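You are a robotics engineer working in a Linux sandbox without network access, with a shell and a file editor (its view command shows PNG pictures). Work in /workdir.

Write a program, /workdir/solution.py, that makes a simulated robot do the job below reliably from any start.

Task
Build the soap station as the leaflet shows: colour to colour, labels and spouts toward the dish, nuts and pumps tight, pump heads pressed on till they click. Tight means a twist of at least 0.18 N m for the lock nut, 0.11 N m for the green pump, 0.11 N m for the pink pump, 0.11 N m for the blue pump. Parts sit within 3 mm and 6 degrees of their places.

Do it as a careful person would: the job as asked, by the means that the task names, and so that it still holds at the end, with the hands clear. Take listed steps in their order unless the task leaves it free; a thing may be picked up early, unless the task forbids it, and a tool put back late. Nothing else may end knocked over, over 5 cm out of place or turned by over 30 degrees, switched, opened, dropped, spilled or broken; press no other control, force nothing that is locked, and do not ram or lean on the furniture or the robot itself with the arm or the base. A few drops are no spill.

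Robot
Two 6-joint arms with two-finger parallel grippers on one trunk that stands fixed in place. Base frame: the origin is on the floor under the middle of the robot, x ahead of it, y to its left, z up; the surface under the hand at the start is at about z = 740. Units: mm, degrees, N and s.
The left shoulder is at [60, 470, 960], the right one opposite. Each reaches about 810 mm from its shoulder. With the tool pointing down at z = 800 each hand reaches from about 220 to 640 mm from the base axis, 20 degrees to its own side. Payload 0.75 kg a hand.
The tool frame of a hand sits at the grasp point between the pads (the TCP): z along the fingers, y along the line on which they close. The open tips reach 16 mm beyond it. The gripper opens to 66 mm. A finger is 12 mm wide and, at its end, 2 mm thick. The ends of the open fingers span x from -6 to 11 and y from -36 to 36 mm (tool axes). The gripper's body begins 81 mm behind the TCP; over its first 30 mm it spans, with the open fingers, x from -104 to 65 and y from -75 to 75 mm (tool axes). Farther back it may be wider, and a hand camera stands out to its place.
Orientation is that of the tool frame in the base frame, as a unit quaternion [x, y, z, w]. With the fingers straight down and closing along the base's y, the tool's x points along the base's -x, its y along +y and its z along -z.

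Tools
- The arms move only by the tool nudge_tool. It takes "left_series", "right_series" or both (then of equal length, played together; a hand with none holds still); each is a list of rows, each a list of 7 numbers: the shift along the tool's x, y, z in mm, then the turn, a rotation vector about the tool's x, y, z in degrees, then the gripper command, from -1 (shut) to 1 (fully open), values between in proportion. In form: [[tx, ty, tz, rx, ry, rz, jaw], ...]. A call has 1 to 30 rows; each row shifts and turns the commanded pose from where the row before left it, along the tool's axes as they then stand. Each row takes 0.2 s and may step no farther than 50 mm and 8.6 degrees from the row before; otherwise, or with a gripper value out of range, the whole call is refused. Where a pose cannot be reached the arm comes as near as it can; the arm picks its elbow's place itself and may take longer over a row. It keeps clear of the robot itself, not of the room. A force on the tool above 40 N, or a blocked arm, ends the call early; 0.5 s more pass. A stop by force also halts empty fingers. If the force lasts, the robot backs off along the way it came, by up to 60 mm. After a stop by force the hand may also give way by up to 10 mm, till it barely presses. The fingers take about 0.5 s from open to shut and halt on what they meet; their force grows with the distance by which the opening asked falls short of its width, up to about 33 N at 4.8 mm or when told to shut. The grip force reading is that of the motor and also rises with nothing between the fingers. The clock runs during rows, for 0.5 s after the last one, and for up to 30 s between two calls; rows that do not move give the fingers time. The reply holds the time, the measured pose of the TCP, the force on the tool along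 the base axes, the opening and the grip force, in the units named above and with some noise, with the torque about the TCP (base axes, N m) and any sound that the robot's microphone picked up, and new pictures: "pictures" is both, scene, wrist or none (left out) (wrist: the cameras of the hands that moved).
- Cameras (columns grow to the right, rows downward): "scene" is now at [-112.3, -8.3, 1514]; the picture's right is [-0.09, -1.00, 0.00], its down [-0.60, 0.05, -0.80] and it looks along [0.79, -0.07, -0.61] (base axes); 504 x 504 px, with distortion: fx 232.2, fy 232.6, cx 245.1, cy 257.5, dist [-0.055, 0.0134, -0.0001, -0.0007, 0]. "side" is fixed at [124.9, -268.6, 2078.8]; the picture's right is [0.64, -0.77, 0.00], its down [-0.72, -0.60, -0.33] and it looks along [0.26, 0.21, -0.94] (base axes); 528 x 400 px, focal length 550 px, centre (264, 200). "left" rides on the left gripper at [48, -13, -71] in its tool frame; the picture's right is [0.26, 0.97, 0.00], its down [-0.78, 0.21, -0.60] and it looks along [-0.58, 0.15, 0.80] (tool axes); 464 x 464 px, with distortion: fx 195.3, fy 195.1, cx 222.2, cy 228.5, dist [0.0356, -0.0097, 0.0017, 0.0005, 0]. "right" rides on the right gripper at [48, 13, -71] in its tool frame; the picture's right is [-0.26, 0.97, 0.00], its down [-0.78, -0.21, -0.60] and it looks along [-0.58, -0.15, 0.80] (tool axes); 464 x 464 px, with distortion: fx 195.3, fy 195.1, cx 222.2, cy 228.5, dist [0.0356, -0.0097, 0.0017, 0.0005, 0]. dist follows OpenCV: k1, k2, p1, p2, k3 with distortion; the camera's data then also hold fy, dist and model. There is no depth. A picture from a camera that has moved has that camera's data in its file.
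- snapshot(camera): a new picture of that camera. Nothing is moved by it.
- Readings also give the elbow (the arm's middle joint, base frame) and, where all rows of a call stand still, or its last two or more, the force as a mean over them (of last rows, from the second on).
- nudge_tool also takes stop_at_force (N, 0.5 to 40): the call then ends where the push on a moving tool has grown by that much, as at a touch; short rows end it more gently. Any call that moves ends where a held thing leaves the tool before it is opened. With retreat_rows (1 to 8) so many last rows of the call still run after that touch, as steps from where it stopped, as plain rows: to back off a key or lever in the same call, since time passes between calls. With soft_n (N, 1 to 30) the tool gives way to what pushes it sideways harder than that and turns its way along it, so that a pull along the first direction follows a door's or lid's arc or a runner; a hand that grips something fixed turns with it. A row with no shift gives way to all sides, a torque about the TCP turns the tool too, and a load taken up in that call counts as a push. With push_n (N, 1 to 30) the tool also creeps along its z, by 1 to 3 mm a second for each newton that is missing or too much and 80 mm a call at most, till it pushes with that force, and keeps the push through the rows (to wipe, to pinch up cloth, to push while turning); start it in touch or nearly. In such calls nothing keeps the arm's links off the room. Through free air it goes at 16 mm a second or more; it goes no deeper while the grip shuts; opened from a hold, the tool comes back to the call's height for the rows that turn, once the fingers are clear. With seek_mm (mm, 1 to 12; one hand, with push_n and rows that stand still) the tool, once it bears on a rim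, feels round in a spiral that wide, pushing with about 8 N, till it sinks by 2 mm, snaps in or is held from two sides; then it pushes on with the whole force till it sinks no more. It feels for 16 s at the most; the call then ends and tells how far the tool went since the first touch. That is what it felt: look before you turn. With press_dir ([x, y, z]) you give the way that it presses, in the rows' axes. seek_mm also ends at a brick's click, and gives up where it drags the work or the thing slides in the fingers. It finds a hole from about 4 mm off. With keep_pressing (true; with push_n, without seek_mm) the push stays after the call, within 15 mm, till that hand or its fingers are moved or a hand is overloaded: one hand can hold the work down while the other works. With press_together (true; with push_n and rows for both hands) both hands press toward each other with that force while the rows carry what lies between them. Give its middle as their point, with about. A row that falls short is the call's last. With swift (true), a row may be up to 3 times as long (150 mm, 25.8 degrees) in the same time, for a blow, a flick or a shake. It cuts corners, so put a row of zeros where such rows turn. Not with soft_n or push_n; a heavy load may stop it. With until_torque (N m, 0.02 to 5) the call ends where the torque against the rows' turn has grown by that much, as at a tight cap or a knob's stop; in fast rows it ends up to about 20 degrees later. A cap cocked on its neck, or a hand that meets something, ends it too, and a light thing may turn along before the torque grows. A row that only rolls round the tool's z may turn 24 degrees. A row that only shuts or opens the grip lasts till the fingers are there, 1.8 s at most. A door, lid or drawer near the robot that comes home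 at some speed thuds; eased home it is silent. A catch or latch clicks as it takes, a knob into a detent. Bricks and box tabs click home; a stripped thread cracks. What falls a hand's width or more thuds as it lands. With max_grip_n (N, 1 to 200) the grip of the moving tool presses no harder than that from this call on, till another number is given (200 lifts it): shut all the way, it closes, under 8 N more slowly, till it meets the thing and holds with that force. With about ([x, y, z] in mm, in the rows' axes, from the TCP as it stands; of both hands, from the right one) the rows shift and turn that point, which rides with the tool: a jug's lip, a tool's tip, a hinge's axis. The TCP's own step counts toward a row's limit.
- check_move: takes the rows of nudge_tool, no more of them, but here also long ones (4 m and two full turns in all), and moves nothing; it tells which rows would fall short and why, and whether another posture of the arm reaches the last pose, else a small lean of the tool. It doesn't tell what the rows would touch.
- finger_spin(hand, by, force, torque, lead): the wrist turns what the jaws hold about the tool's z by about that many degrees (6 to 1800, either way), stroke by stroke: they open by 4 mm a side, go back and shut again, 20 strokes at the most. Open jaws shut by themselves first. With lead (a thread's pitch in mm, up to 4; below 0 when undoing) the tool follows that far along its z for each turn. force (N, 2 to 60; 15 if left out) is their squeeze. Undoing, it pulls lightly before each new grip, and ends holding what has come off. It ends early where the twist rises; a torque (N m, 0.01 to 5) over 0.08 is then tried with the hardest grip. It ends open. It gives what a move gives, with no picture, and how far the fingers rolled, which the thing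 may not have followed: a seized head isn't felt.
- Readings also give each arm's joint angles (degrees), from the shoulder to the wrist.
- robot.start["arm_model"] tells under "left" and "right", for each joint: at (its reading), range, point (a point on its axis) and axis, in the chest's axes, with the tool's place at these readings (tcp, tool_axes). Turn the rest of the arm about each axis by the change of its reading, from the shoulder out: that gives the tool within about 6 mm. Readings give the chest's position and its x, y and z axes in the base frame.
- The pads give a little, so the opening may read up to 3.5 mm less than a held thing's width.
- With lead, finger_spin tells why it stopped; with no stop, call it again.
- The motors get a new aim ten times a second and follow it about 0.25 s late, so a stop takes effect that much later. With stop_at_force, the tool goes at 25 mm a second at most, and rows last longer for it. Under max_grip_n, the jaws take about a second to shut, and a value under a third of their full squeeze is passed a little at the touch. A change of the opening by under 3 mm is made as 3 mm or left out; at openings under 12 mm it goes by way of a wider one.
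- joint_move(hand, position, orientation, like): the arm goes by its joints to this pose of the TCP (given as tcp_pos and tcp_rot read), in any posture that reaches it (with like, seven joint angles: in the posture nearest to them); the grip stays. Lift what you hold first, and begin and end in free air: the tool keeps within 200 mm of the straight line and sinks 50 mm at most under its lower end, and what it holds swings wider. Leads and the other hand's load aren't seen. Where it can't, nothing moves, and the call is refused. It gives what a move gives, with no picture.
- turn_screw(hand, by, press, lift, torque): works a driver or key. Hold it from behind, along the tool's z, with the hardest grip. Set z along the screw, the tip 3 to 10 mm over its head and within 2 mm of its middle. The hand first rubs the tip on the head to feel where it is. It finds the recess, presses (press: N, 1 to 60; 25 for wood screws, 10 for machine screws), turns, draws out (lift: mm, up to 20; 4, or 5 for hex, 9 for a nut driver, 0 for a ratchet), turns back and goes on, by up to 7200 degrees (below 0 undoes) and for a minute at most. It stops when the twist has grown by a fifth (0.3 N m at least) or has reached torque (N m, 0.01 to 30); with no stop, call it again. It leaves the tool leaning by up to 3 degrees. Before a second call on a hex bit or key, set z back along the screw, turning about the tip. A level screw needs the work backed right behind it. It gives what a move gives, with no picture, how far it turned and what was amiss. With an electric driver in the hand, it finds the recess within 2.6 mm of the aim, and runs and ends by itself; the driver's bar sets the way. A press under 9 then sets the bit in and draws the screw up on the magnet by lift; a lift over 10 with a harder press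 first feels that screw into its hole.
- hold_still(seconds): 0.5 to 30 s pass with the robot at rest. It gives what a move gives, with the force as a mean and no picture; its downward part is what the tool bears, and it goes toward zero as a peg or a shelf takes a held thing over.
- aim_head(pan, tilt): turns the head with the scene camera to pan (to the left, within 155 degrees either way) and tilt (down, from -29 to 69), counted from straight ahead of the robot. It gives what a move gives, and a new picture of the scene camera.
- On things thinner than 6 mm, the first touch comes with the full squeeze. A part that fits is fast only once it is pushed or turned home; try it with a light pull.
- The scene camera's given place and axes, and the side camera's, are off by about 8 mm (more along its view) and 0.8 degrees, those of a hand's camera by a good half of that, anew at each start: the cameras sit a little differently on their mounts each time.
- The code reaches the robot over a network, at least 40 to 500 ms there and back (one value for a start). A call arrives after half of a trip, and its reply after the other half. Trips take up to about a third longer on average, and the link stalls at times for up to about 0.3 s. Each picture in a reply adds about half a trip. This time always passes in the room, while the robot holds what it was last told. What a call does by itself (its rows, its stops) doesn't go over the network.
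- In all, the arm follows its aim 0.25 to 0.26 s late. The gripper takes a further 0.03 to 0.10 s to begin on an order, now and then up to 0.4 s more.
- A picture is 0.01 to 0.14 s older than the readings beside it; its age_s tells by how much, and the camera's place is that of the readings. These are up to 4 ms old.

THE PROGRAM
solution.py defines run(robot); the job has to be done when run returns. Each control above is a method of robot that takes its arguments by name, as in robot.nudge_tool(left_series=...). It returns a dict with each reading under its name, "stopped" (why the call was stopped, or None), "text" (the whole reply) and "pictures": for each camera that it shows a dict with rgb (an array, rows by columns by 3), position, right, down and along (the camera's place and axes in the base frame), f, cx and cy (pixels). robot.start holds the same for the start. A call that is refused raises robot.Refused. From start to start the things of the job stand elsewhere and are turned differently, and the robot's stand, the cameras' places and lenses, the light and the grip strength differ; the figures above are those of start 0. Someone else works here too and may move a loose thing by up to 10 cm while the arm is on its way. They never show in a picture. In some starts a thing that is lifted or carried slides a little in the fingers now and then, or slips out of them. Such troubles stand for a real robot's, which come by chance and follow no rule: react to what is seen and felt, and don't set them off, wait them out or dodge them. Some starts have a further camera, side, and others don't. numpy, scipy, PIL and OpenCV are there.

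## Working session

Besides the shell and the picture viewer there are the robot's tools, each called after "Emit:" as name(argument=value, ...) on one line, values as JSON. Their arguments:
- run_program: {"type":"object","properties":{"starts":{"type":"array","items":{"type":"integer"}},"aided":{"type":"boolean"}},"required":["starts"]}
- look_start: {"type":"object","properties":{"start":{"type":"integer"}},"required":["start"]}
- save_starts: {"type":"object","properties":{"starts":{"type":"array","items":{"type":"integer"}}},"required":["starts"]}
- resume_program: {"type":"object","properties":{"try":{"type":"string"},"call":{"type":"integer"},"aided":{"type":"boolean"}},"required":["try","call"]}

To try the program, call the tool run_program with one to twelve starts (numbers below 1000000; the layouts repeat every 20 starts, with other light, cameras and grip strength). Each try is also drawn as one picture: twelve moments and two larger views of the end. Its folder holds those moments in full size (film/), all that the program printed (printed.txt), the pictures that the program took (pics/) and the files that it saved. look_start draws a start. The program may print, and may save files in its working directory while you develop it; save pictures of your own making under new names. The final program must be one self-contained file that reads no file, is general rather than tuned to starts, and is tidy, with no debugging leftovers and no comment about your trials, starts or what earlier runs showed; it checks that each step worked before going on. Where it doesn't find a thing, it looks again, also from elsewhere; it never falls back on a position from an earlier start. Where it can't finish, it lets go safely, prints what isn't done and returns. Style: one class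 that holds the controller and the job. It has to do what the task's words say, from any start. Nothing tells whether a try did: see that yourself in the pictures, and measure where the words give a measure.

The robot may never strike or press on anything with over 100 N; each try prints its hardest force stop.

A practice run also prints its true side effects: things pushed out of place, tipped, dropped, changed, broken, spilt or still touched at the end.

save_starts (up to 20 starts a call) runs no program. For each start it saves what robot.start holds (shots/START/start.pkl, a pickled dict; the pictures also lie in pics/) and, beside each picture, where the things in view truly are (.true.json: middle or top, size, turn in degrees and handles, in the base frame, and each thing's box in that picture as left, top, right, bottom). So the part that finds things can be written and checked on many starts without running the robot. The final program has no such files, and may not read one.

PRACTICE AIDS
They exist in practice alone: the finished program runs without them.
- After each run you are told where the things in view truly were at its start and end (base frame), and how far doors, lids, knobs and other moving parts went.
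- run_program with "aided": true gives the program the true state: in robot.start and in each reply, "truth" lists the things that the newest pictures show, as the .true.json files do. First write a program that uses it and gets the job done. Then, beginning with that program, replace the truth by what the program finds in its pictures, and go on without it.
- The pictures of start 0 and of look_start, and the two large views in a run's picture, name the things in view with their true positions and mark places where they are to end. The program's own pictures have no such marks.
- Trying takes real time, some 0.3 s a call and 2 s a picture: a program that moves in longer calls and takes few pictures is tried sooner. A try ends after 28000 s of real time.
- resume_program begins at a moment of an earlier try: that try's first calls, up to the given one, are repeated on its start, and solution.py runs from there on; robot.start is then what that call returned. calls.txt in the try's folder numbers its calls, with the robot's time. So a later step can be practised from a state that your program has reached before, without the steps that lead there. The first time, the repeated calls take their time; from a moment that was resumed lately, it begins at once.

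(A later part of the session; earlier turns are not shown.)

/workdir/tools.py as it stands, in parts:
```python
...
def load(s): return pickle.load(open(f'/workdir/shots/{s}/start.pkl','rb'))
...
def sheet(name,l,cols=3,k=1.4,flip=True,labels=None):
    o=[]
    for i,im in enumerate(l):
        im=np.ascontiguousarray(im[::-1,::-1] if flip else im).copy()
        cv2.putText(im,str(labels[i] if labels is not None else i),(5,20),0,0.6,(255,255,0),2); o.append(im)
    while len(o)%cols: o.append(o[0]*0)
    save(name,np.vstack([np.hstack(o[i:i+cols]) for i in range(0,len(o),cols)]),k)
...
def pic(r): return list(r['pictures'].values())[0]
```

```bash
cd /workdir
cat > kin.py <<'E'
import numpy as np, pickle
from scipy.spatial.transform import Rotation as Ro
np.set_printoptions(precision=2,suppress=True,linewidth=200)
def rot(axis,deg):
    return Ro.from_rotvec(np.asarray(axis,float)*deg,degrees=True).as_matrix()
def frame(R=np.eye(3),p=(0,0,0)):
    T=np.eye(4); T[:3,:3]=R; T[:3,3]=p; return T
X,Y,Z=np.eye(3)
UP,FORE,HAND=np.hypot(300,60),300.,200.
BEND=np.degrees(np.arctan2(60,300))
def fk(sh,q):
    # q: yaw, upper arm lean from vertical, elbow bend, forearm roll, wrist pitch, roll
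    R=rot(Z,q[0])@rot(Y,q[1]); p=sh+R[:,2]*UP
    R=R@rot(Y,q[2]); p=p+R[:,2]*FORE
    R=R@rot(Z,q[3])@rot(Y,q[4])@rot(Z,q[5])
    return frame(R,p+R[:,2]*HAND)
def ik(sh,T):
    w=T[:3,3]-T[:3,2]*HAND-sh; d=np.linalg.norm(w)
    c=np.clip((d*d-UP*UP-FORE*FORE)/(2*UP*FORE),-1,1); e=np.arccos(c)
    a=np.arctan2(np.hypot(w[0],w[1]),w[2])-np.arctan2(FORE*np.sin(e),UP+FORE*c)
    q=np.degrees([np.arctan2(w[1],w[0]),a,e])
    M=(rot(Z,q[0])@rot(Y,q[1]+q[2])).T@T[:3,:3]
    return np.r_[q,np.degrees([np.arctan2(M[1,2],M[0,2]),np.arccos(M[2,2]),np.arctan2(M[2,1],-M[2,0])])]
SH={'left':np.array([60,470,960.]),'right':np.array([60,-470,960.])}
def tcp(r,h): return frame(Ro.from_quat(r[h+'_tcp_rot']).as_matrix(),r[h+'_tcp_pos'])
def pose(p,yaw=0,tilt=0): return frame(rot(Z,yaw)@rot(Y,180-tilt),p)
E
python3 -c "
from kin import *
from tools import *
for s in (0,1,8):
  d=load(s)
  for h in SH:
    print(ik(SH[h]+np.array(d['chest position'])-[0,0,960],tcp(d,h)),d['arm_model'][h]['at'])
    m=d['arm_model'][h]; P=np.array(m['point']); print(np.linalg.norm(P[3]-P[1]),np.linalg.norm(P[5]-P[3]),np.linalg.norm(m['tcp']-P[5]))
    p=d['pictures'][h]; C=frame(np.array([p['right'],p['down'],p['along']]).T,p['position']); print((np.linalg.inv(frame(np.array(m['tool_axes']).T,np.array(m['tcp'])+d['chest position']))@C)[:3].round(4).tolist())
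"
cat kin.py > solution.py; cat >> solution.py <<'E'
import time
def run(robot):
    rng=np.random.default_rng(1); log=[]; cmd={}
    t0=time.time()
    def jm(h,T):
        r=robot.joint_move(hand=h,position=T[:3,3].tolist(),orientation=Ro.from_matrix(T[:3,:3]).as_quat().tolist()); cmd[h]=T
    def go(goal,n):
        rows={}
        for h in goal:
            q0,q1=ik(SH[h],cmd[h]),goal[h]; rr=[]
            for i in range(n):
                T=fk(SH[h],q0+(q1-q0)*(i+1)/n); D=np.linalg.inv(cmd[h])@T; cmd[h]=T
                rr.append(D[:3,3].tolist()+Ro.from_matrix(D[:3,:3]).as_rotvec(degrees=True).tolist()+[1])
            rows[h+'_series']=rr
        r=robot.nudge_tool(**rows); r.pop('pictures',None); r['cmd']=dict(cmd); log.append(r)
    jm('left',pose([380,400,1000])); jm('right',pose([380,-400,1000]))
    for p,y,t in (((380,400,960),0,0),((500,200,960),-30,0),((560,300,980),0,25),((300,300,950),40,-20)):
        base={'left':ik(SH['left'],pose(p,y,t)),'right':ik(SH['right'],pose(np.array(p)*[1,-1,1],-y,t))}
        go(base,16)
        q=dict(base)
        for i in range(22):
            s=(1.2,.5,.25)[i%3] if i<18 else 0
            for h in q: q[h]=base[h]+(q[h]-base[h])*(.6 if s else 1)+rng.normal(0,s,6)
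            go(q,1 if i%2 else 2)
    print(time.time()-t0)
    pickle.dump(log,open('log.pkl','wb'))
E
```

```text
[-29.85  14.47  84.81   0.04  81.8  -29.74] [29.83, 3.27, 0.01, 96.03, 0.0, 81.82, 29.72]
305.83619798840033 299.94387808388416 199.7363011573009
[[0.2563, -0.7751, -0.5774, 48.4424], [0.9665, 0.2052, 0.1536, -14.1572], [-0.0005, -0.5975, 0.8019, -71.2668]]
[53.07 33.29 52.17  0.02 95.84 52.73] [53.04, 22.11, 0.0, 63.34, 0.08, 95.92, 52.73]
305.83974561851835 299.96588139320113 199.75497490675923
[[-0.2557, -0.7753, -0.5776, 49.2886], [0.9668, -0.2055, -0.1522, 12.3398], [-0.0007, -0.5973, 0.8021, -71.1164]]
[-30.9    9.57  78.29  -0.04  93.31 -30.68] [30.88, -1.66, 0.01, 89.57, 0.05, 93.27, 30.6]
305.8508296539344 300.01218308595395 199.74068188528844
[[0.2566, -0.7757, -0.5766, 48.591], [0.9666, 0.2058, 0.1532, -12.1066], [-0.0001, -0.5965, 0.8026, -71.2911]]
[ 64.3   52.72  19.25   0.02 109.31  63.85] [64.28, 41.65, 0.01, 30.27, 0.09, 109.47, 63.75]
305.84128236717817 299.98609967796847 199.75740286657714
[[-0.2553, -0.776, -0.5768, 47.9725], [0.9669, -0.2049, -0.1523, 13.53], [0.0, -0.5965, 0.8025, -71.3635]]
[60.41 12.84 81.3   0.03 87.2  60.18] [-60.41, 1.63, 0.01, 92.52, -0.08, 87.26, -60.25]
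305.87062624580346 299.98369955715924 199.7577282610112
[[0.256, -0.7756, -0.5771, 47.7406], [0.9667, 0.2051, 0.1532, -13.8032], [-0.0005, -0.5971, 0.8022, -71.2403]]
[ 57.1   53.17  27.01   0.04 101.22  56.54] [57.09, 41.94, 0.01, 38.3, 0.1, 101.13, 56.49]
305.80735766164946 300.0600939811891 199.75770323068895
[[-0.2558, -0.7755, -0.5771, 48.8502], [0.9667, -0.2057, -0.152, 12.0266], [-0.0008, -0.5968, 0.8024, -71.1757]]
```

Emit:
run_program(starts=[10,24,49])

```text
start 10: the program ran to its end; ended at 96 s after 94 calls; force stops 0; side effects: none; picture: runs/005_start10/film.png
truly, at the start (base frame, mm): soap station stand middle [353.0, 145.0, 800.0], turned -99.0 degrees; drip dish middle [326.0, -50.0, 752.0], turned 0.0 degrees; drip grid middle [326.0, -125.0, 754.0], turned 0.0 degrees; lock bar middle [376.0, -197.0, 760.0], turned 0.0 degrees; green pump bottle middle [412.0, 351.0, 800.0], turned -90.0 degrees; pink pump bottle middle [425.0, 509.0, 800.0], turned 85.0 degrees; blue pump bottle middle [412.0, 425.0, 800.0], turned -90.0 degrees; lock nut middle [446.0, -55.0, 753.0], turned -90.0 degrees; lock nut middle [446.0, -123.0, 753.0], turned -90.0 degrees; green pump middle [340.0, 425.0, 802.0], turned -90.0 degrees; green pump head middle [267.0, 350.0, 753.0], turned -25.0 degrees; pink pump middle [340.0, 351.0, 802.0], turned -90.0 degrees; pink pump head middle [267.0, 424.0, 753.0], turned -25.0 degrees; blue pump middle [340.0, 499.0, 802.0], turned -90.0 degrees; blue pump head middle [267.0, 498.0, 753.0], turned -25.0 degrees; pump bottle tray middle [376.0, 425.0, 779.0], turned -90.0 degrees
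truly, at the end (base frame, mm): soap station stand middle [353.0, 145.0, 800.0], turned -99.0 degrees; drip dish middle [326.0, -50.0, 752.0], turned 0.0 degrees; drip grid middle [326.0, -125.0, 754.0], turned 0.0 degrees; lock bar middle [376.0, -197.0, 760.0], turned 0.0 degrees; green pump bottle middle [412.0, 351.0, 800.0], turned -90.0 degrees; pink pump bottle middle [425.0, 509.0, 800.0], turned 85.0 degrees; blue pump bottle middle [412.0, 425.0, 800.0], turned -90.0 degrees; lock nut middle [446.0, -55.0, 753.0], turned -90.0 degrees; lock nut middle [446.0, -123.0, 753.0], turned -90.0 degrees; green pump middle [340.0, 425.0, 802.0], turned -90.0 degrees; green pump head middle [267.0, 350.0, 753.0], turned -25.0 degrees; pink pump middle [340.0, 351.0, 802.0], turned -90.0 degrees; pink pump head middle [267.0, 424.0, 753.0], turned -25.0 degrees; blue pump middle [340.0, 499.0, 802.0], turned -90.0 degrees; blue pump head middle [267.0, 498.0, 753.0], turned -25.0 degrees; pump bottle tray middle [376.0, 425.0, 779.0], turned -90.0 degrees
93.8024411201477

start 24: the program ran to its end; ended at 97 s after 94 calls; force stops 0; side effects: none; picture: runs/005_start24/film.png
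truly, at the start (base frame, mm): soap station stand middle [436.0, 143.0, 800.0], turned 26.0 degrees; drip dish middle [376.0, -50.0, 752.0], turned 0.0 degrees; drip grid middle [376.0, -125.0, 754.0], turned 0.0 degrees; lock bar middle [426.0, -197.0, 760.0], turned 0.0 degrees; green pump bottle middle [462.0, 351.0, 800.0], turned -90.0 degrees; pink pump bottle middle [462.0, 499.0, 800.0], turned -90.0 degrees; blue pump bottle middle [462.0, 425.0, 800.0], turned -90.0 degrees; lock nut middle [516.0, -58.0, 753.0], turned 120.0 degrees; lock nut middle [496.0, -123.0, 753.0], turned -90.0 degrees; green pump middle [390.0, 425.0, 802.0], turned -90.0 degrees; green pump head middle [317.0, 350.0, 753.0], turned -25.0 degrees; pink pump middle [390.0, 351.0, 802.0], turned -90.0 degrees; pink pump head middle [317.0, 424.0, 753.0], turned -25.0 degrees; blue pump middle [390.0, 499.0, 802.0], turned -90.0 degrees; blue pump head middle [317.0, 498.0, 753.0], turned -25.0 degrees; soap stand tray middle [426.0, -125.0, 748.0], turned -90.0 degrees
truly, at the end (base frame, mm): soap station stand middle [436.0, 143.0, 800.0], turned 26.0 degrees; drip dish middle [376.0, -50.0, 752.0], turned 0.0 degrees; drip grid middle [376.0, -125.0, 754.0], turned 0.0 degrees; lock bar middle [426.0, -197.0, 760.0], turned 0.0 degrees; green pump bottle middle [462.0, 351.0, 800.0], turned -90.0 degrees; pink pump bottle middle [462.0, 499.0, 800.0], turned -90.0 degrees; blue pump bottle middle [462.0, 425.0, 800.0], turned -90.0 degrees; lock nut middle [516.0, -58.0, 753.0], turned 120.0 degrees; lock nut middle [496.0, -123.0, 753.0], turned -90.0 degrees; green pump middle [390.0, 425.0, 802.0], turned -90.0 degrees; green pump head middle [317.0, 350.0, 753.0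], turned -25.0 degrees; pink pump middle [390.0, 351.0, 802.0], turned -90.0 degrees; pink pump head middle [317.0, 424.0, 753.0], turned -25.0 degrees; blue pump middle [390.0, 499.0, 802.0], turned -90.0 degrees; blue pump head middle [317.0, 498.0, 753.0], turned -25.0 degrees; pump bottle tray middle [426.0, 425.0, 779.0], turned -90.0 degrees
98.60655951499939

start 49: the program ran to its end; ended at 95 s after 94 calls; force stops 0; side effects: none; picture: runs/005_start49/film.png
truly, at the start (base frame, mm): soap station stand middle [441.0, 12.0, 800.0], turned 101.0 degrees; drip dish middle [376.0, -200.0, 752.0], turned 0.0 degrees; drip grid middle [376.0, -275.0, 754.0], turned 0.0 degrees; lock bar middle [426.0, -347.0, 760.0], turned 0.0 degrees; green pump bottle middle [462.0, 201.0, 800.0], turned -90.0 degrees; pink pump bottle middle [462.0, 349.0, 800.0], turned -90.0 degrees; blue pump bottle middle [462.0, 275.0, 800.0], turned -90.0 degrees; lock nut middle [496.0, -205.0, 753.0], turned -90.0 degrees; lock nut middle [496.0, -273.0, 753.0], turned -90.0 degrees; green pump middle [390.0, 275.0, 802.0], turned -90.0 degrees; green pump head middle [317.0, 200.0, 753.0], turned -25.0 degrees; pink pump middle [390.0, 201.0, 802.0], turned -90.0 degrees; pink pump head middle [317.0, 274.0, 753.0], turned -25.0 degrees; blue pump middle [390.0, 349.0, 802.0], turned -90.0 degrees; blue pump head middle [317.0, 348.0, 753.0], turned -25.0 degrees; pump bottle tray middle [426.0, 275.0, 779.0], turned -90.0 degrees
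truly, at the end (base frame, mm): soap station stand middle [441.0, 12.0, 800.0], turned 101.0 degrees; drip dish middle [376.0, -200.0, 752.0], turned 0.0 degrees; drip grid middle [376.0, -275.0, 754.0], turned 0.0 degrees; lock bar middle [426.0, -347.0, 760.0], turned 0.0 degrees; green pump bottle middle [462.0, 201.0, 800.0], turned -90.0 degrees; pink pump bottle middle [462.0, 349.0, 800.0], turned -90.0 degrees; blue pump bottle middle [462.0, 275.0, 800.0], turned -90.0 degrees; lock nut middle [496.0, -205.0, 753.0], turned -90.0 degrees; lock nut middle [496.0, -273.0, 753.0], turned -90.0 degrees; green pump middle [390.0, 275.0, 802.0], turned -90.0 degrees; green pump head middle [317.0, 200.0, 753.0], turned -25.0 degrees; pink pump middle [390.0, 201.0, 802.0], turned -90.0 degrees; pink pump head middle [317.0, 274.0, 753.0], turned -25.0 degrees; blue pump middle [390.0, 349.0, 802.0], turned -90.0 degrees; blue pump head middle [317.0, 348.0, 753.0], turned -25.0 degrees; pump bottle tray middle [426.0, 275.0, 779.0], turned -90.0 degrees
90.14159822463989
```

```bash
cd /workdir; ls runs
```

```text
002_start19
003_start0
004_start12
005_start10
005_start24
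005_start49
```

```bash
cd /workdir; sed -i 's/300.,200.$/300.,199.75/' kin.py; cat > a1.py <<'E'
from kin import *
import sys
for run in ('005_start10','005_start24','005_start49'):
  L=pickle.load(open(f'runs/{run}/log.pkl','rb'))
  for h in SH:
    sh=SH[h]+np.array(L[0]['chest position'])-[0,0,960]
    qm=np.array([ik(sh,tcp(r,h)) for r in L]); qc=np.array([ik(sh,r['cmd'][h]) for r in L])
    if run=='005_start10' and h=='left':
        for i in range(23,47): print(qc[i]-qc[i-1],qm[i]-qm[i-1],qm[i]-qc[i],L[i][h+'_force'])
    e=qm-qc
    for k in range(4):
        s=slice(k*23+1,k*23+23); print(run,h,qc[k*23].round(0),'mid',(e[s].max(0)+e[s].min(0))/2,'half',(e[s].max(0)-e[s].min(0))/2)
E
python3 a1.py
```

```text
[-19.51  37.31 -52.53  -1.27  16.37  11.46] [-19.39  37.22 -52.25  -1.23  16.68  11.48] [ 0.41  0.59  0.66 -0.06  0.17 -0.15] [-11.9, 7.7, -2.3]
[ 0.05 -1.64  0.04 -0.07  1.08 -1.1 ] [-0.02  0.11 -0.31  0.02  1.29 -0.61] [0.34 2.33 0.31 0.03 0.38 0.33] [2.8, -1.3, -4.3]
[ 0.41  0.63 -0.9   0.34 -0.    0.21] [ 0.03 -0.12 -1.1   0.05  0.27  0.14] [-0.04  1.58  0.12 -0.26  0.66  0.26] [-5.4, 4.4, -3.0]
[-0.53  0.34  0.13  0.14 -0.39  0.55] [-0.05 -0.   -0.02  0.27 -0.49  0.05] [ 0.44  1.23 -0.03 -0.13  0.56 -0.24] [-1.6, 1.8, 1.4]
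[-0.68  0.07 -0.28 -1.01 -0.11 -0.21] [-0.78  0.1  -0.09 -0.78 -0.24 -0.16] [ 0.34  1.25  0.16  0.1   0.43 -0.19] [-2.6, 1.7, 0.1]
[-0.01 -0.17  0.22  0.18 -0.93  0.2 ] [-0.12 -0.04  0.06  0.05 -0.97  0.03] [ 0.24  1.38 -0.   -0.03  0.39 -0.37] [4.8, -3.2, 2.1]
[0.25 0.04 0.09 0.12 0.01 0.37] [ 0.04  0.    0.51 -0.03 -0.4   0.27] [ 0.03  1.35  0.42 -0.18 -0.02 -0.47] [9.5, -6.2, 2.3]
[ 0.79  2.21 -2.46  0.43 -1.18  0.7 ] [ 0.78  1.47 -2.06  0.3  -0.87  1.02] [ 0.02  0.61  0.82 -0.31  0.28 -0.15] [-12.0, 6.9, -2.5]
[-0.39 -0.16  1.26 -0.9   1.03 -0.08] [-0.05  0.16 -0.01 -0.6   1.1  -0.13] [ 0.36  0.93 -0.45 -0.01  0.35 -0.2 ] [-2.0, 2.6, 1.4]
[ 0.21 -0.28  0.58  0.29  0.21  0.04] [0.04 0.05 1.06 0.15 0.01 0.15] [ 0.19  1.27  0.03 -0.15  0.15 -0.09] [7.0, -3.8, 1.5]
[-0.68  1.18 -1.1  -1.25  0.74  0.95] [-0.63  0.48 -0.37 -0.98  0.8   0.48] [ 0.24  0.57  0.76  0.12  0.22 -0.56] [-10.7, 6.4, -1.0]
[-0.22 -0.99  0.92  1.26  0.11 -1.03] [-0.06  0.04  0.15  0.66  0.    0.26] [ 0.39  1.59 -0.01 -0.47  0.11  0.73] [8.1, -4.5, 1.6]
[ 0.37 -0.44  0.38  0.37 -0.57 -0.38] [-0.08 -0.08  0.76  0.6  -0.75 -0.95] [-0.06  1.96  0.36 -0.25 -0.07  0.16] [14.8, -9.8, 1.3]
[ 1.59 -1.52 -2.29  0.96 -1.43 -0.48] [ 1.62 -1.67 -1.05  1.03 -1.64 -0.23] [-0.04  1.82  1.6  -0.17 -0.28  0.41] [3.6, -2.6, -3.8]
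[-0.53  0.32  1.26 -0.04  0.73 -0.07] [-0.08 -0.01  0.08 -0.03  0.88 -0.07] [ 0.42  1.49  0.42 -0.16 -0.13  0.41] [6.2, -2.2, 0.4]
[ 0.19  0.2   0.81 -0.5   0.43  0.14] [-0.05 -0.04  0.91 -0.46  0.31 -0.03] [ 0.18  1.25  0.51 -0.12 -0.25  0.24] [9.3, -4.4, 1.2]
[ 0.72  0.51  0.02 -0.07  1.17  2.63] [ 0.28  0.05  0.04 -0.06  1.44  1.95] [-0.26  0.79  0.53 -0.11  0.01 -0.44] [-7.2, 2.5, -0.8]
[-0.51  0.79  0.55  0.57  0.53 -0.94] [ 0.05  0.57  0.34  0.31  0.59 -0.07] [ 0.31  0.57  0.32 -0.38  0.08  0.42] [-3.5, 3.0, 0.9]
[-0.46 -0.41  0.41 -0.56 -0.57 -0.98] [-0.46 -0.02  0.78 -0.12 -0.9  -1.07] [ 0.31  0.95  0.69  0.06 -0.24  0.34] [9.0, -4.6, 1.9]
[0. 0. 0. 0. 0. 0.] [-0.02  0.    0.08 -0.   -0.08 -0.02] [ 0.29  0.95  0.76  0.06 -0.32  0.32] [9.0, -4.3, 2.2]
[0. 0. 0. 0. 0. 0.] [-0.01 -0.02  0.05 -0.   -0.03 -0.01] [ 0.29  0.93  0.82  0.06 -0.35  0.32] [8.2, -3.8, 1.5]
[0. 0. 0. 0. 0. 0.] [-0.04  0.1  -0.17  0.08  0.21 -0.04] [ 0.25  1.03  0.64  0.14 -0.14  0.28] [9.0, -4.3, 1.4]
[0. 0. 0. 0. 0. 0.] [0. 0. 0. 0. 0. 0.] [ 0.25  1.03  0.64  0.14 -0.14  0.28] [7.6, -4.2, 2.2]
[  8.72 -15.23  23.8   10.96 -32.58 -25.81] [  8.22 -14.15  22.91  10.55 -31.68 -25.84] [-0.25  2.12 -0.24 -0.28  0.76  0.25] [12.8, -6.2, -0.1]
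005_start10 left [-12.   9. 101.   0.  70. -12.] mid [ 0.05  0.68  0.58 -0.07 -0.01  0.08] half [0.37 0.68 0.51 0.38 0.42 0.56]
005_start10 left [-32.  45.  48.  -0.  87.  -2.] mid [ 0.09  1.45  0.57 -0.17  0.15  0.08] half [0.35 0.88 1.03 0.31 0.51 0.65]
005_start10 left [-22.  31.  71.  11.  55. -27.] mid [ 0.09  1.19  0.57 -0.1   0.18  0.07] half [0.36 0.81 0.46 0.35 0.33 0.5 ]
005_start10 left [-23.   9. 106. -18.  75. -57.] mid [ 0.14  0.69  0.48  0.13 -0.02  0.12] half [0.41 0.6  0.54 0.29 0.24 0.56]
005_start10 right [ 12.   9. 101.  -0.  70.  12.] mid [-0.04  0.62  0.64  0.06 -0.03 -0.07] half [0.4  0.57 0.64 0.35 0.26 0.5 ]
005_start10 right [32. 45. 48.  0. 87.  2.] mid [ 0.01  1.06  0.61 -0.01 -0.08  0.04] half [0.37 0.79 0.55 0.38 0.41 0.33]
005_start10 right [ 22.  31.  71. -11.  55.  27.] mid [0.11 1.06 0.52 0.07 0.13 0.09] half [0.39 0.81 0.44 0.41 0.48 0.53]
005_start10 right [ 23.   9. 106.  18.  75.  57.] mid [ 0.02  0.66  0.71 -0.12 -0.23  0.04] half [0.39 0.7  0.64 0.35 0.37 0.42]
005_start24 left [-12.   9. 101.   0.  70. -12.] mid [-0.1   0.67  0.51  0.02 -0.02  0.2 ] half [0.46 0.66 0.47 0.42 0.41 0.64]
005_start24 left [-32.  45.  48.  -0.  87.  -2.] mid [ 0.09  1.26  0.54 -0.02 -0.02  0.04] half [0.26 1.03 0.52 0.26 0.43 0.49]
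005_start24 left [-22.  31.  71.  11.  55. -27.] mid [ 0.04  1.19  0.3  -0.18  0.48  0.18] half [0.34 0.71 0.55 0.36 0.4  0.41]
005_start24 left [-23.   9. 106. -18.  75. -57.] mid [0.15 0.62 0.47 0.17 0.04 0.06] half [0.45 0.6  0.54 0.24 0.38 0.68]
005_start24 right [ 12.   9. 101.  -0.  70.  12.] mid [-0.05  0.65  0.54 -0.06  0.11 -0.11] half [0.45 0.56 0.69 0.25 0.34 0.37]
005_start24 right [32. 45. 48.  0. 87.  2.] mid [ 0.02  1.11  0.55 -0.07 -0.05  0.13] half [0.47 0.79 0.62 0.21 0.35 0.38]
005_start24 right [ 22.  31.  71. -11.  55.  27.] mid [ 0.    1.1   0.84 -0.04 -0.    0.2 ] half [0.49 0.92 1.12 0.35 0.6  0.47]
005_start24 right [ 23.   9. 106.  18.  75.  57.] mid [-0.01  0.65  0.54 -0.13 -0.25  0.03] half [0.48 0.66 0.72 0.36 0.24 0.46]
005_start49 left [-12.   9. 101.   0.  70. -12.] mid [0.08 0.57 0.62 0.04 0.12 0.11] half [0.53 0.65 0.6  0.24 0.46 0.58]
005_start49 left [-32.  45.  48.  -0.  87.  -2.] mid [ 0.1   1.41  0.19 -0.03  0.18  0.15] half [0.51 0.9  0.81 0.33 0.58 0.57]
005_start49 left [-22.  31.  71.  11.  55. -27.] mid [ 0.06  0.9   0.88 -0.28  0.04  0.27] half [0.46 0.8  0.81 0.42 0.36 0.46]
005_start49 left [-23.   9. 106. -18.  75. -57.] mid [-0.04  0.69  0.49  0.06 -0.03 -0.05] half [0.51 0.57 0.65 0.36 0.31 0.48]
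005_start49 right [ 12.   9. 101.  -0.  70.  12.] mid [ 0.03  0.73  0.5  -0.01  0.15 -0.11] half [0.45 0.58 0.41 0.36 0.43 0.66]
005_start49 right [32. 45. 48.  0. 87.  2.] mid [-0.    1.14  0.32 -0.08  0.08 -0.04] half [0.34 0.82 0.62 0.32 0.36 0.6 ]
005_start49 right [ 22.  31.  71. -11.  55.  27.] mid [ 0.01  0.98  0.61 -0.09  0.05  0.01] half [0.34 0.82 0.66 0.35 0.36 0.62]
005_start49 right [ 23.   9. 106.  18.  75.  57.] mid [ 0.06  0.67  0.61 -0.17 -0.22  0.33] half [0.51 0.83 0.76 0.25 0.27 0.72]
```

```bash
cd /workdir; cat > a2.py <<'E'
from kin import *
from scipy.optimize import least_squares
def grav(q):
    a=np.radians(q[...,1]); b=a+np.radians(q[...,2])
    return np.sin(a),np.sin(b)
for run in ('005_start10','005_start24','005_start49'):
  L=pickle.load(open(f'runs/{run}/log.pkl','rb'))
  for h in SH:
    sh=SH[h]+np.array(L[0]['chest position'])-[0,0,960]
    qm=np.array([ik(sh,tcp(r,h)) for r in L]); qc=np.array([ik(sh,r['cmd'][h]) for r in L])
    ok=np.abs(np.diff(qc,axis=0)).max(1)<6
    sa,sb=grav(qc[1:])
    o=[]
    for j in range(6):
        def res(x):
            m=qc[1:,j]+x[0]+x[1]*sa; b=x[2]+x[3]*sa
            return (np.clip(qm[:-1,j],m-b,m+b)-qm[1:,j])[ok]
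        r=least_squares(res,[[0,.5,.5,0,0,0][j],[0,1,0,0,0,0][j],.3,0],loss='soft_l1',f_scale=.1)
        o.append('%s %.2f'%(r.x,r.fun.std()))
        if run=='005_start24' and h=='left' and j in(1,2,4):
            d=np.diff(qm[:,j])[ok]; e=(qm[1:,j]-qc[1:,j]-r.x[0]-r.x[1]*sa)[ok]; k=np.argsort(d); k=k[abs(d[k])>.08]
            print(' '.join('%.2f:%.2f'%(d[i],e[i]) for i in k))
    print(run,h,' | '.join(o))
E
python3 a2.py
```

```text
005_start10 left [ 0.06  0.06  0.31 -0.09] 0.07 | [0.51 1.3  0.49 0.49] 0.10 | [ 0.57 -0.09  0.41 -0.16] 0.18 | [ 0.1  -0.32  0.13  0.  ] 0.14 | [-0.08  0.33  0.11  0.05] 0.19 | [ 0.05 -0.07  0.25  0.23] 0.14
005_start10 right [ 0.04 -0.02  0.29 -0.07] 0.08 | [0.52 1.01 0.44 0.51] 0.08 | [ 0.53  0.12  0.5  -0.25] 0.12 | [-0.06 -0.    0.1   0.15] 0.15 | [-0.03  0.02  0.11  0.08] 0.18 | [ 0.08 -0.04  0.3  -0.11] 0.17
-2.35:0.70 -1.86:0.61 -1.32:0.75 -1.32:0.39 -1.20:0.87 -0.68:0.53 -0.39:0.58 -0.24:0.31 -0.14:0.10 -0.12:0.34 -0.12:-0.48 -0.11:-0.40 -0.08:-0.22 -0.08:0.14 0.08:-0.39 0.09:-0.68 0.09:-0.55 0.12:-0.47 0.13:-0.10 0.14:-0.55 0.15:-0.65 0.17:-0.51 0.19:-0.10 0.22:-0.73 0.30:-0.49 0.33:-0.66 0.34:-0.77 0.80:-0.65 0.81:-0.93 1.16:-0.57 1.30:-0.52 1.32:-1.03 2.32:-0.75
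-1.99:-0.02 -1.73:0.62 -1.19:0.42 -0.87:0.34 -0.85:0.46 -0.84:0.22 -0.73:0.18 -0.73:0.45 -0.67:0.51 -0.49:0.48 -0.36:0.33 -0.27:0.19 -0.26:0.04 -0.25:-0.02 -0.23:0.56 -0.22:0.15 -0.21:0.32 -0.21:-0.02 -0.20:-0.16 -0.19:0.01 -0.15:0.38 -0.14:0.54 -0.13:0.48 -0.11:0.12 -0.11:0.24 -0.10:0.10 -0.09:-0.24 0.08:-0.16 0.08:-0.40 0.08:0.27 0.14:0.19 0.15:-0.15 0.16:0.52 0.17:-0.22 0.19:-0.43 0.19:-0.40 0.21:-0.22 0.21:0.53 0.22:-0.58 0.31:-0.38 0.38:-0.32 0.52:-0.12 0.58:-0.41 0.59:-0.21 0.97:-0.38 1.04:-0.41 1.10:-0.18 1.23:0.46 1.83:-0.66 2.41:-0.51
-1.47:0.27 -1.27:0.02 -1.26:0.24 -1.21:0.24 -0.91:0.11 -0.86:-0.07 -0.74:0.01 -0.70:-0.03 -0.70:-0.38 -0.65:0.49 -0.61:0.20 -0.53:0.25 -0.45:0.54 -0.44:-0.13 -0.40:0.26 -0.35:0.17 -0.35:0.21 -0.34:0.21 -0.33:-0.12 -0.31:0.73 -0.21:0.09 -0.20:-0.00 -0.18:0.20 -0.18:0.12 -0.14:-0.08 -0.13:-0.55 -0.12:0.26 -0.11:-0.16 -0.10:-0.38 -0.10:-0.26 -0.09:-0.11 -0.09:0.11 -0.08:0.08 0.14:-0.18 0.15:-0.34 0.15:-0.19 0.16:0.17 0.17:0.29 0.17:0.19 0.19:0.13 0.21:0.28 0.23:0.19 0.25:-0.17 0.26:0.20 0.26:0.38 0.32:-0.03 0.35:-0.22 0.43:-0.33 0.51:0.32 0.55:-0.23 0.56:-0.45 0.61:-0.15 0.63:0.19 0.63:-0.02 0.75:0.16 0.76:0.44 0.85:-0.09 0.87:-0.25 1.01:0.02 1.18:0.01 1.23:-0.30 1.29:-0.46 1.35:-0.06 1.73:-0.07
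005_start24 left [ 0.05  0.05  0.29 -0.1 ] 0.10 | [0.57 1.21 0.47 0.56] 0.09 | [ 0.45 -0.03  0.47 -0.2 ] 0.15 | [ 0.1  -0.29  0.17 -0.09] 0.15 | [0.11 0.08 0.17 0.07] 0.20 | [ 0.09  0.05  0.35 -0.02] 0.16
005_start24 right [-0.02  0.06  0.32  0.01] 0.10 | [0.51 0.94 0.42 0.53] 0.10 | [0.41 1.03 0.48 0.63] 0.18 | [-0.1   0.1   0.22 -0.15] 0.13 | [-0.02  0.07  0.23 -0.12] 0.20 | [-0.04  0.21  0.21  0.03] 0.14
005_start49 left [0.08 0.03 0.38 0.01] 0.08 | [0.41 1.33 0.43 0.56] 0.11 | [ 0.58 -0.43  0.45  0.4 ] 0.21 | [ 0.12 -0.41  0.14  0.  ] 0.14 | [-0.09  0.54  0.16  0.06] 0.20 | [ 0.03  0.06  0.38 -0.11] 0.15
005_start49 right [ 0.05 -0.06  0.4  -0.21] 0.08 | [0.36 1.3  0.6  0.11] 0.12 | [ 0.73 -0.37  0.52 -0.06] 0.15 | [-0.07  0.05  0.2  -0.08] 0.12 | [-0.14  0.44  0.16 -0.04] 0.18 | [ 0.1  -0.09  0.31  0.05] 0.16
```

```bash
cd /workdir; cat kin.py > solution.py; cat >> solution.py <<'E'
def run(robot):
    rng=np.random.default_rng(2); log=[robot.start]
    S=np.array([t for t in robot.start['truth'] if 'station stand' in t['name']][0]['centre']); S[2]=760
    def jm(h,T):
        return robot.joint_move(hand=h,position=T[:3,3].tolist(),orientation=Ro.from_matrix(T[:3,:3]).as_quat().tolist())
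    jm('left',pose([330,520,1050])); jm('right',pose([330,-520,1050]))
    for h,s in (('left',1),('right',-1)):
        for g in (1,0,-1,1):
            r=robot.nudge_tool(**{h+'_series':[[0,0,0,0,0,0,g]]*2},pictures='wrist'); r['hand']=h; log.append(r)
        poses=[]
        while len(poses)<26:
            T=pose([rng.uniform(200,560),s*rng.uniform(-80,330),rng.uniform(935,1050)])
            T[:3,:3]=rot([*rng.normal(0,1,2),0],13)@rot(Z,rng.uniform(-170,170))@T[:3,:3]
            q=ik(SH[h],T)
            if q[2]<22 or abs(q[5])>160 or q[4]>120 or T[2,2]>-.85: continue
            c=np.linalg.inv(T)@np.r_[S,1]; d=c[:3]-[48,-13*s,-71]
            if d@np.array([-.45,.1*s,.89])/np.linalg.norm(d)<.97 or np.linalg.norm(d)>400: continue
            poses.append(T)
        for T in poses:
            try: jm(h,T)
            except robot.Refused as e: print(e); continue
            r=robot.nudge_tool(**{h+'_series':[[0,0,0,0,0,0,1]]*2},pictures='wrist'); r['hand']=h; r['cmd']=T; log.append(r)
        jm(h,pose([330,520*s,1050]))
    pickle.dump(log,open('log.pkl','wb'))
E
```

```text
(no output)
```

Emit:
run_program(starts=[9,34,41], aided=true)

```text
start 9: the program ran to its end; ended at 167 s after 116 calls; force stops 0; side effects: none; picture: runs/006_start9/film.png
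truly, at the start (base frame, mm): soap station stand middle [441.0, 12.0, 800.0], turned 101.0 degrees; drip dish middle [376.0, -200.0, 752.0], turned 0.0 degrees; drip grid middle [376.0, -275.0, 754.0], turned 0.0 degrees; lock bar middle [426.0, -347.0, 760.0], turned 0.0 degrees; green pump bottle middle [462.0, 201.0, 800.0], turned -90.0 degrees; pink pump bottle middle [462.0, 349.0, 800.0], turned -90.0 degrees; blue pump bottle middle [462.0, 275.0, 800.0], turned -90.0 degrees; lock nut middle [496.0, -205.0, 753.0], turned -90.0 degrees; lock nut middle [496.0, -273.0, 753.0], turned -90.0 degrees; green pump middle [390.0, 275.0, 802.0], turned -90.0 degrees; green pump head middle [317.0, 200.0, 753.0], turned -25.0 degrees; pink pump middle [390.0, 201.0, 802.0], turned -90.0 degrees; pink pump head middle [317.0, 274.0, 753.0], turned -25.0 degrees; blue pump middle [390.0, 349.0, 802.0], turned -90.0 degrees; blue pump head middle [317.0, 348.0, 753.0], turned -25.0 degrees; pump bottle tray middle [426.0, 275.0, 779.0], turned -90.0 degrees
truly, at the end (base frame, mm): soap station stand middle [441.0, 12.0, 800.0], turned 101.0 degrees; drip dish middle [376.0, -200.0, 752.0], turned 0.0 degrees; drip grid middle [376.0, -275.0, 754.0], turned 0.0 degrees; lock bar middle [426.0, -347.0, 760.0], turned 0.0 degrees; green pump bottle middle [462.0, 201.0, 800.0], turned -90.0 degrees; pink pump bottle middle [462.0, 349.0, 800.0], turned -90.0 degrees; blue pump bottle middle [462.0, 275.0, 800.0], turned -90.0 degrees; lock nut middle [496.0, -205.0, 753.0], turned -90.0 degrees; lock nut middle [496.0, -273.0, 753.0], turned -90.0 degrees; green pump middle [390.0, 275.0, 802.0], turned -90.0 degrees; green pump head middle [317.0, 200.0, 753.0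], turned -25.0 degrees; pink pump middle [390.0, 201.0, 802.0], turned -90.0 degrees; pink pump head middle [317.0, 274.0, 753.0], turned -25.0 degrees; blue pump middle [390.0, 349.0, 802.0], turned -90.0 degrees; blue pump head middle [317.0, 348.0, 753.0], turned -25.0 degrees; pump bottle tray middle [426.0, 275.0, 779.0], turned -90.0 degrees

start 34: the program ran to its end; ended at 189 s after 116 calls; force stops 0; side effects: none; picture: runs/006_start34/film.png
truly, at the start (base frame, mm): soap station stand middle [427.0, -15.0, 800.0], turned 13.0 degrees; drip dish middle [376.0, -200.0, 752.0], turned 0.0 degrees; drip grid middle [376.0, -275.0, 754.0], turned 0.0 degrees; lock bar middle [426.0, -347.0, 760.0], turned 0.0 degrees; green pump bottle middle [462.0, 201.0, 800.0], turned -90.0 degrees; pink pump bottle middle [462.0, 349.0, 800.0], turned -90.0 degrees; blue pump bottle middle [462.0, 275.0, 800.0], turned -90.0 degrees; lock nut middle [517.0, -211.0, 753.0], turned 86.0 degrees; lock nut middle [495.0, -259.0, 753.0], turned 79.0 degrees; green pump middle [390.0, 275.0, 802.0], turned -90.0 degrees; green pump head middle [317.0, 200.0, 753.0], turned -25.0 degrees; pink pump middle [390.0, 201.0, 802.0], turned -90.0 degrees; pink pump head middle [317.0, 274.0, 753.0], turned -25.0 degrees; blue pump middle [390.0, 349.0, 802.0], turned -90.0 degrees; blue pump head middle [317.0, 348.0, 753.0], turned -25.0 degrees; pump bottle tray middle [426.0, 275.0, 779.0], turned -90.0 degrees
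truly, at the end (base frame, mm): soap station stand middle [427.0, -15.0, 800.0], turned 13.0 degrees; drip dish middle [376.0, -200.0, 752.0], turned 0.0 degrees; drip grid middle [376.0, -275.0, 754.0], turned 0.0 degrees; lock bar middle [426.0, -347.0, 760.0], turned 0.0 degrees; green pump bottle middle [462.0, 201.0, 800.0], turned -90.0 degrees; pink pump bottle middle [462.0, 349.0, 800.0], turned -90.0 degrees; blue pump bottle middle [462.0, 275.0, 800.0], turned -90.0 degrees; lock nut middle [517.0, -211.0, 753.0], turned 86.0 degrees; lock nut middle [495.0, -259.0, 753.0], turned 79.0 degrees; green pump middle [390.0, 275.0, 802.0], turned -90.0 degrees; green pump head middle [317.0, 200.0, 753.0], turned -25.0 degrees; pink pump middle [390.0, 201.0, 802.0], turned -90.0 degrees; pink pump head middle [317.0, 274.0, 753.0], turned -25.0 degrees; blue pump middle [390.0, 349.0, 802.0], turned -90.0 degrees; blue pump head middle [317.0, 348.0, 753.0], turned -25.0 degrees; pump bottle tray middle [426.0, 275.0, 779.0], turned -90.0 degrees

start 41: the program ran to its end; ended at 186 s after 116 calls; force stops 0; side effects: none; picture: runs/006_start41/film.png
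truly, at the start (base frame, mm): soap station stand middle [408.0, 61.0, 800.0], turned -34.0 degrees; drip dish middle [376.0, -150.0, 752.0], turned 0.0 degrees; drip grid middle [376.0, -225.0, 754.0], turned 0.0 degrees; lock bar middle [426.0, -297.0, 760.0], turned 0.0 degrees; green pump bottle middle [462.0, 251.0, 800.0], turned -90.0 degrees; pink pump bottle middle [496.0, 390.0, 800.0], turned -95.0 degrees; blue pump bottle middle [462.0, 325.0, 800.0], turned -90.0 degrees; lock nut middle [496.0, -155.0, 753.0], turned -90.0 degrees; lock nut middle [496.0, -223.0, 753.0], turned -90.0 degrees; green pump middle [390.0, 325.0, 802.0], turned -90.0 degrees; green pump head middle [317.0, 250.0, 753.0], turned -25.0 degrees; pink pump middle [390.0, 251.0, 802.0], turned -90.0 degrees; pink pump head middle [317.0, 324.0, 753.0], turned -25.0 degrees; blue pump middle [422.0, 433.0, 761.0], turned 75.0 degrees; blue pump head middle [317.0, 398.0, 753.0], turned -25.0 degrees; pump bottle tray middle [426.0, 325.0, 779.0], turned -90.0 degrees
truly, at the end (base frame, mm): soap station stand middle [408.0, 61.0, 800.0], turned -34.0 degrees; drip dish middle [376.0, -150.0, 752.0], turned 0.0 degrees; drip grid middle [376.0, -225.0, 754.0], turned 0.0 degrees; lock bar middle [426.0, -297.0, 760.0], turned 0.0 degrees; green pump bottle middle [462.0, 251.0, 800.0], turned -90.0 degrees; pink pump bottle middle [496.0, 390.0, 800.0], turned -95.0 degrees; blue pump bottle middle [462.0, 325.0, 800.0], turned -90.0 degrees; lock nut middle [496.0, -155.0, 753.0], turned -90.0 degrees; lock nut middle [496.0, -223.0, 753.0], turned -90.0 degrees; green pump middle [390.0, 325.0, 802.0], turned -90.0 degrees; green pump head middle [317.0, 250.0, 753.0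], turned -25.0 degrees; pink pump middle [390.0, 251.0, 802.0], turned -90.0 degrees; pink pump head middle [317.0, 324.0, 753.0], turned -25.0 degrees; blue pump middle [422.0, 433.0, 761.0], turned 75.0 degrees; blue pump head middle [317.0, 398.0, 753.0], turned -25.0 degrees; pump bottle tray middle [426.0, 325.0, 779.0], turned -90.0 degrees
```

```bash
cd /workdir; python3 -c "
from tools import *
ims=[]
for s in (9,34,41):
    L=pickle.load(open(f'runs/006_start{s}/log.pkl','rb'))
    ims+=[(255*(pic(L[i])['rgb']/255.)**.6).astype('uint8') for i in (1,2,3,31,33)]
    print([L[i][L[i]['hand']+'_grip_width'] for i in (1,2,3,31,33)])
sheet('a',ims,5,.85,False)
"
```

```text
[66.1, 33.1, 0.0, 66.1, 0.0]
[66.0, 33.0, 0.0, 66.0, 0.0]
[65.9, 33.0, 0.0, 65.9, 0.0]
```

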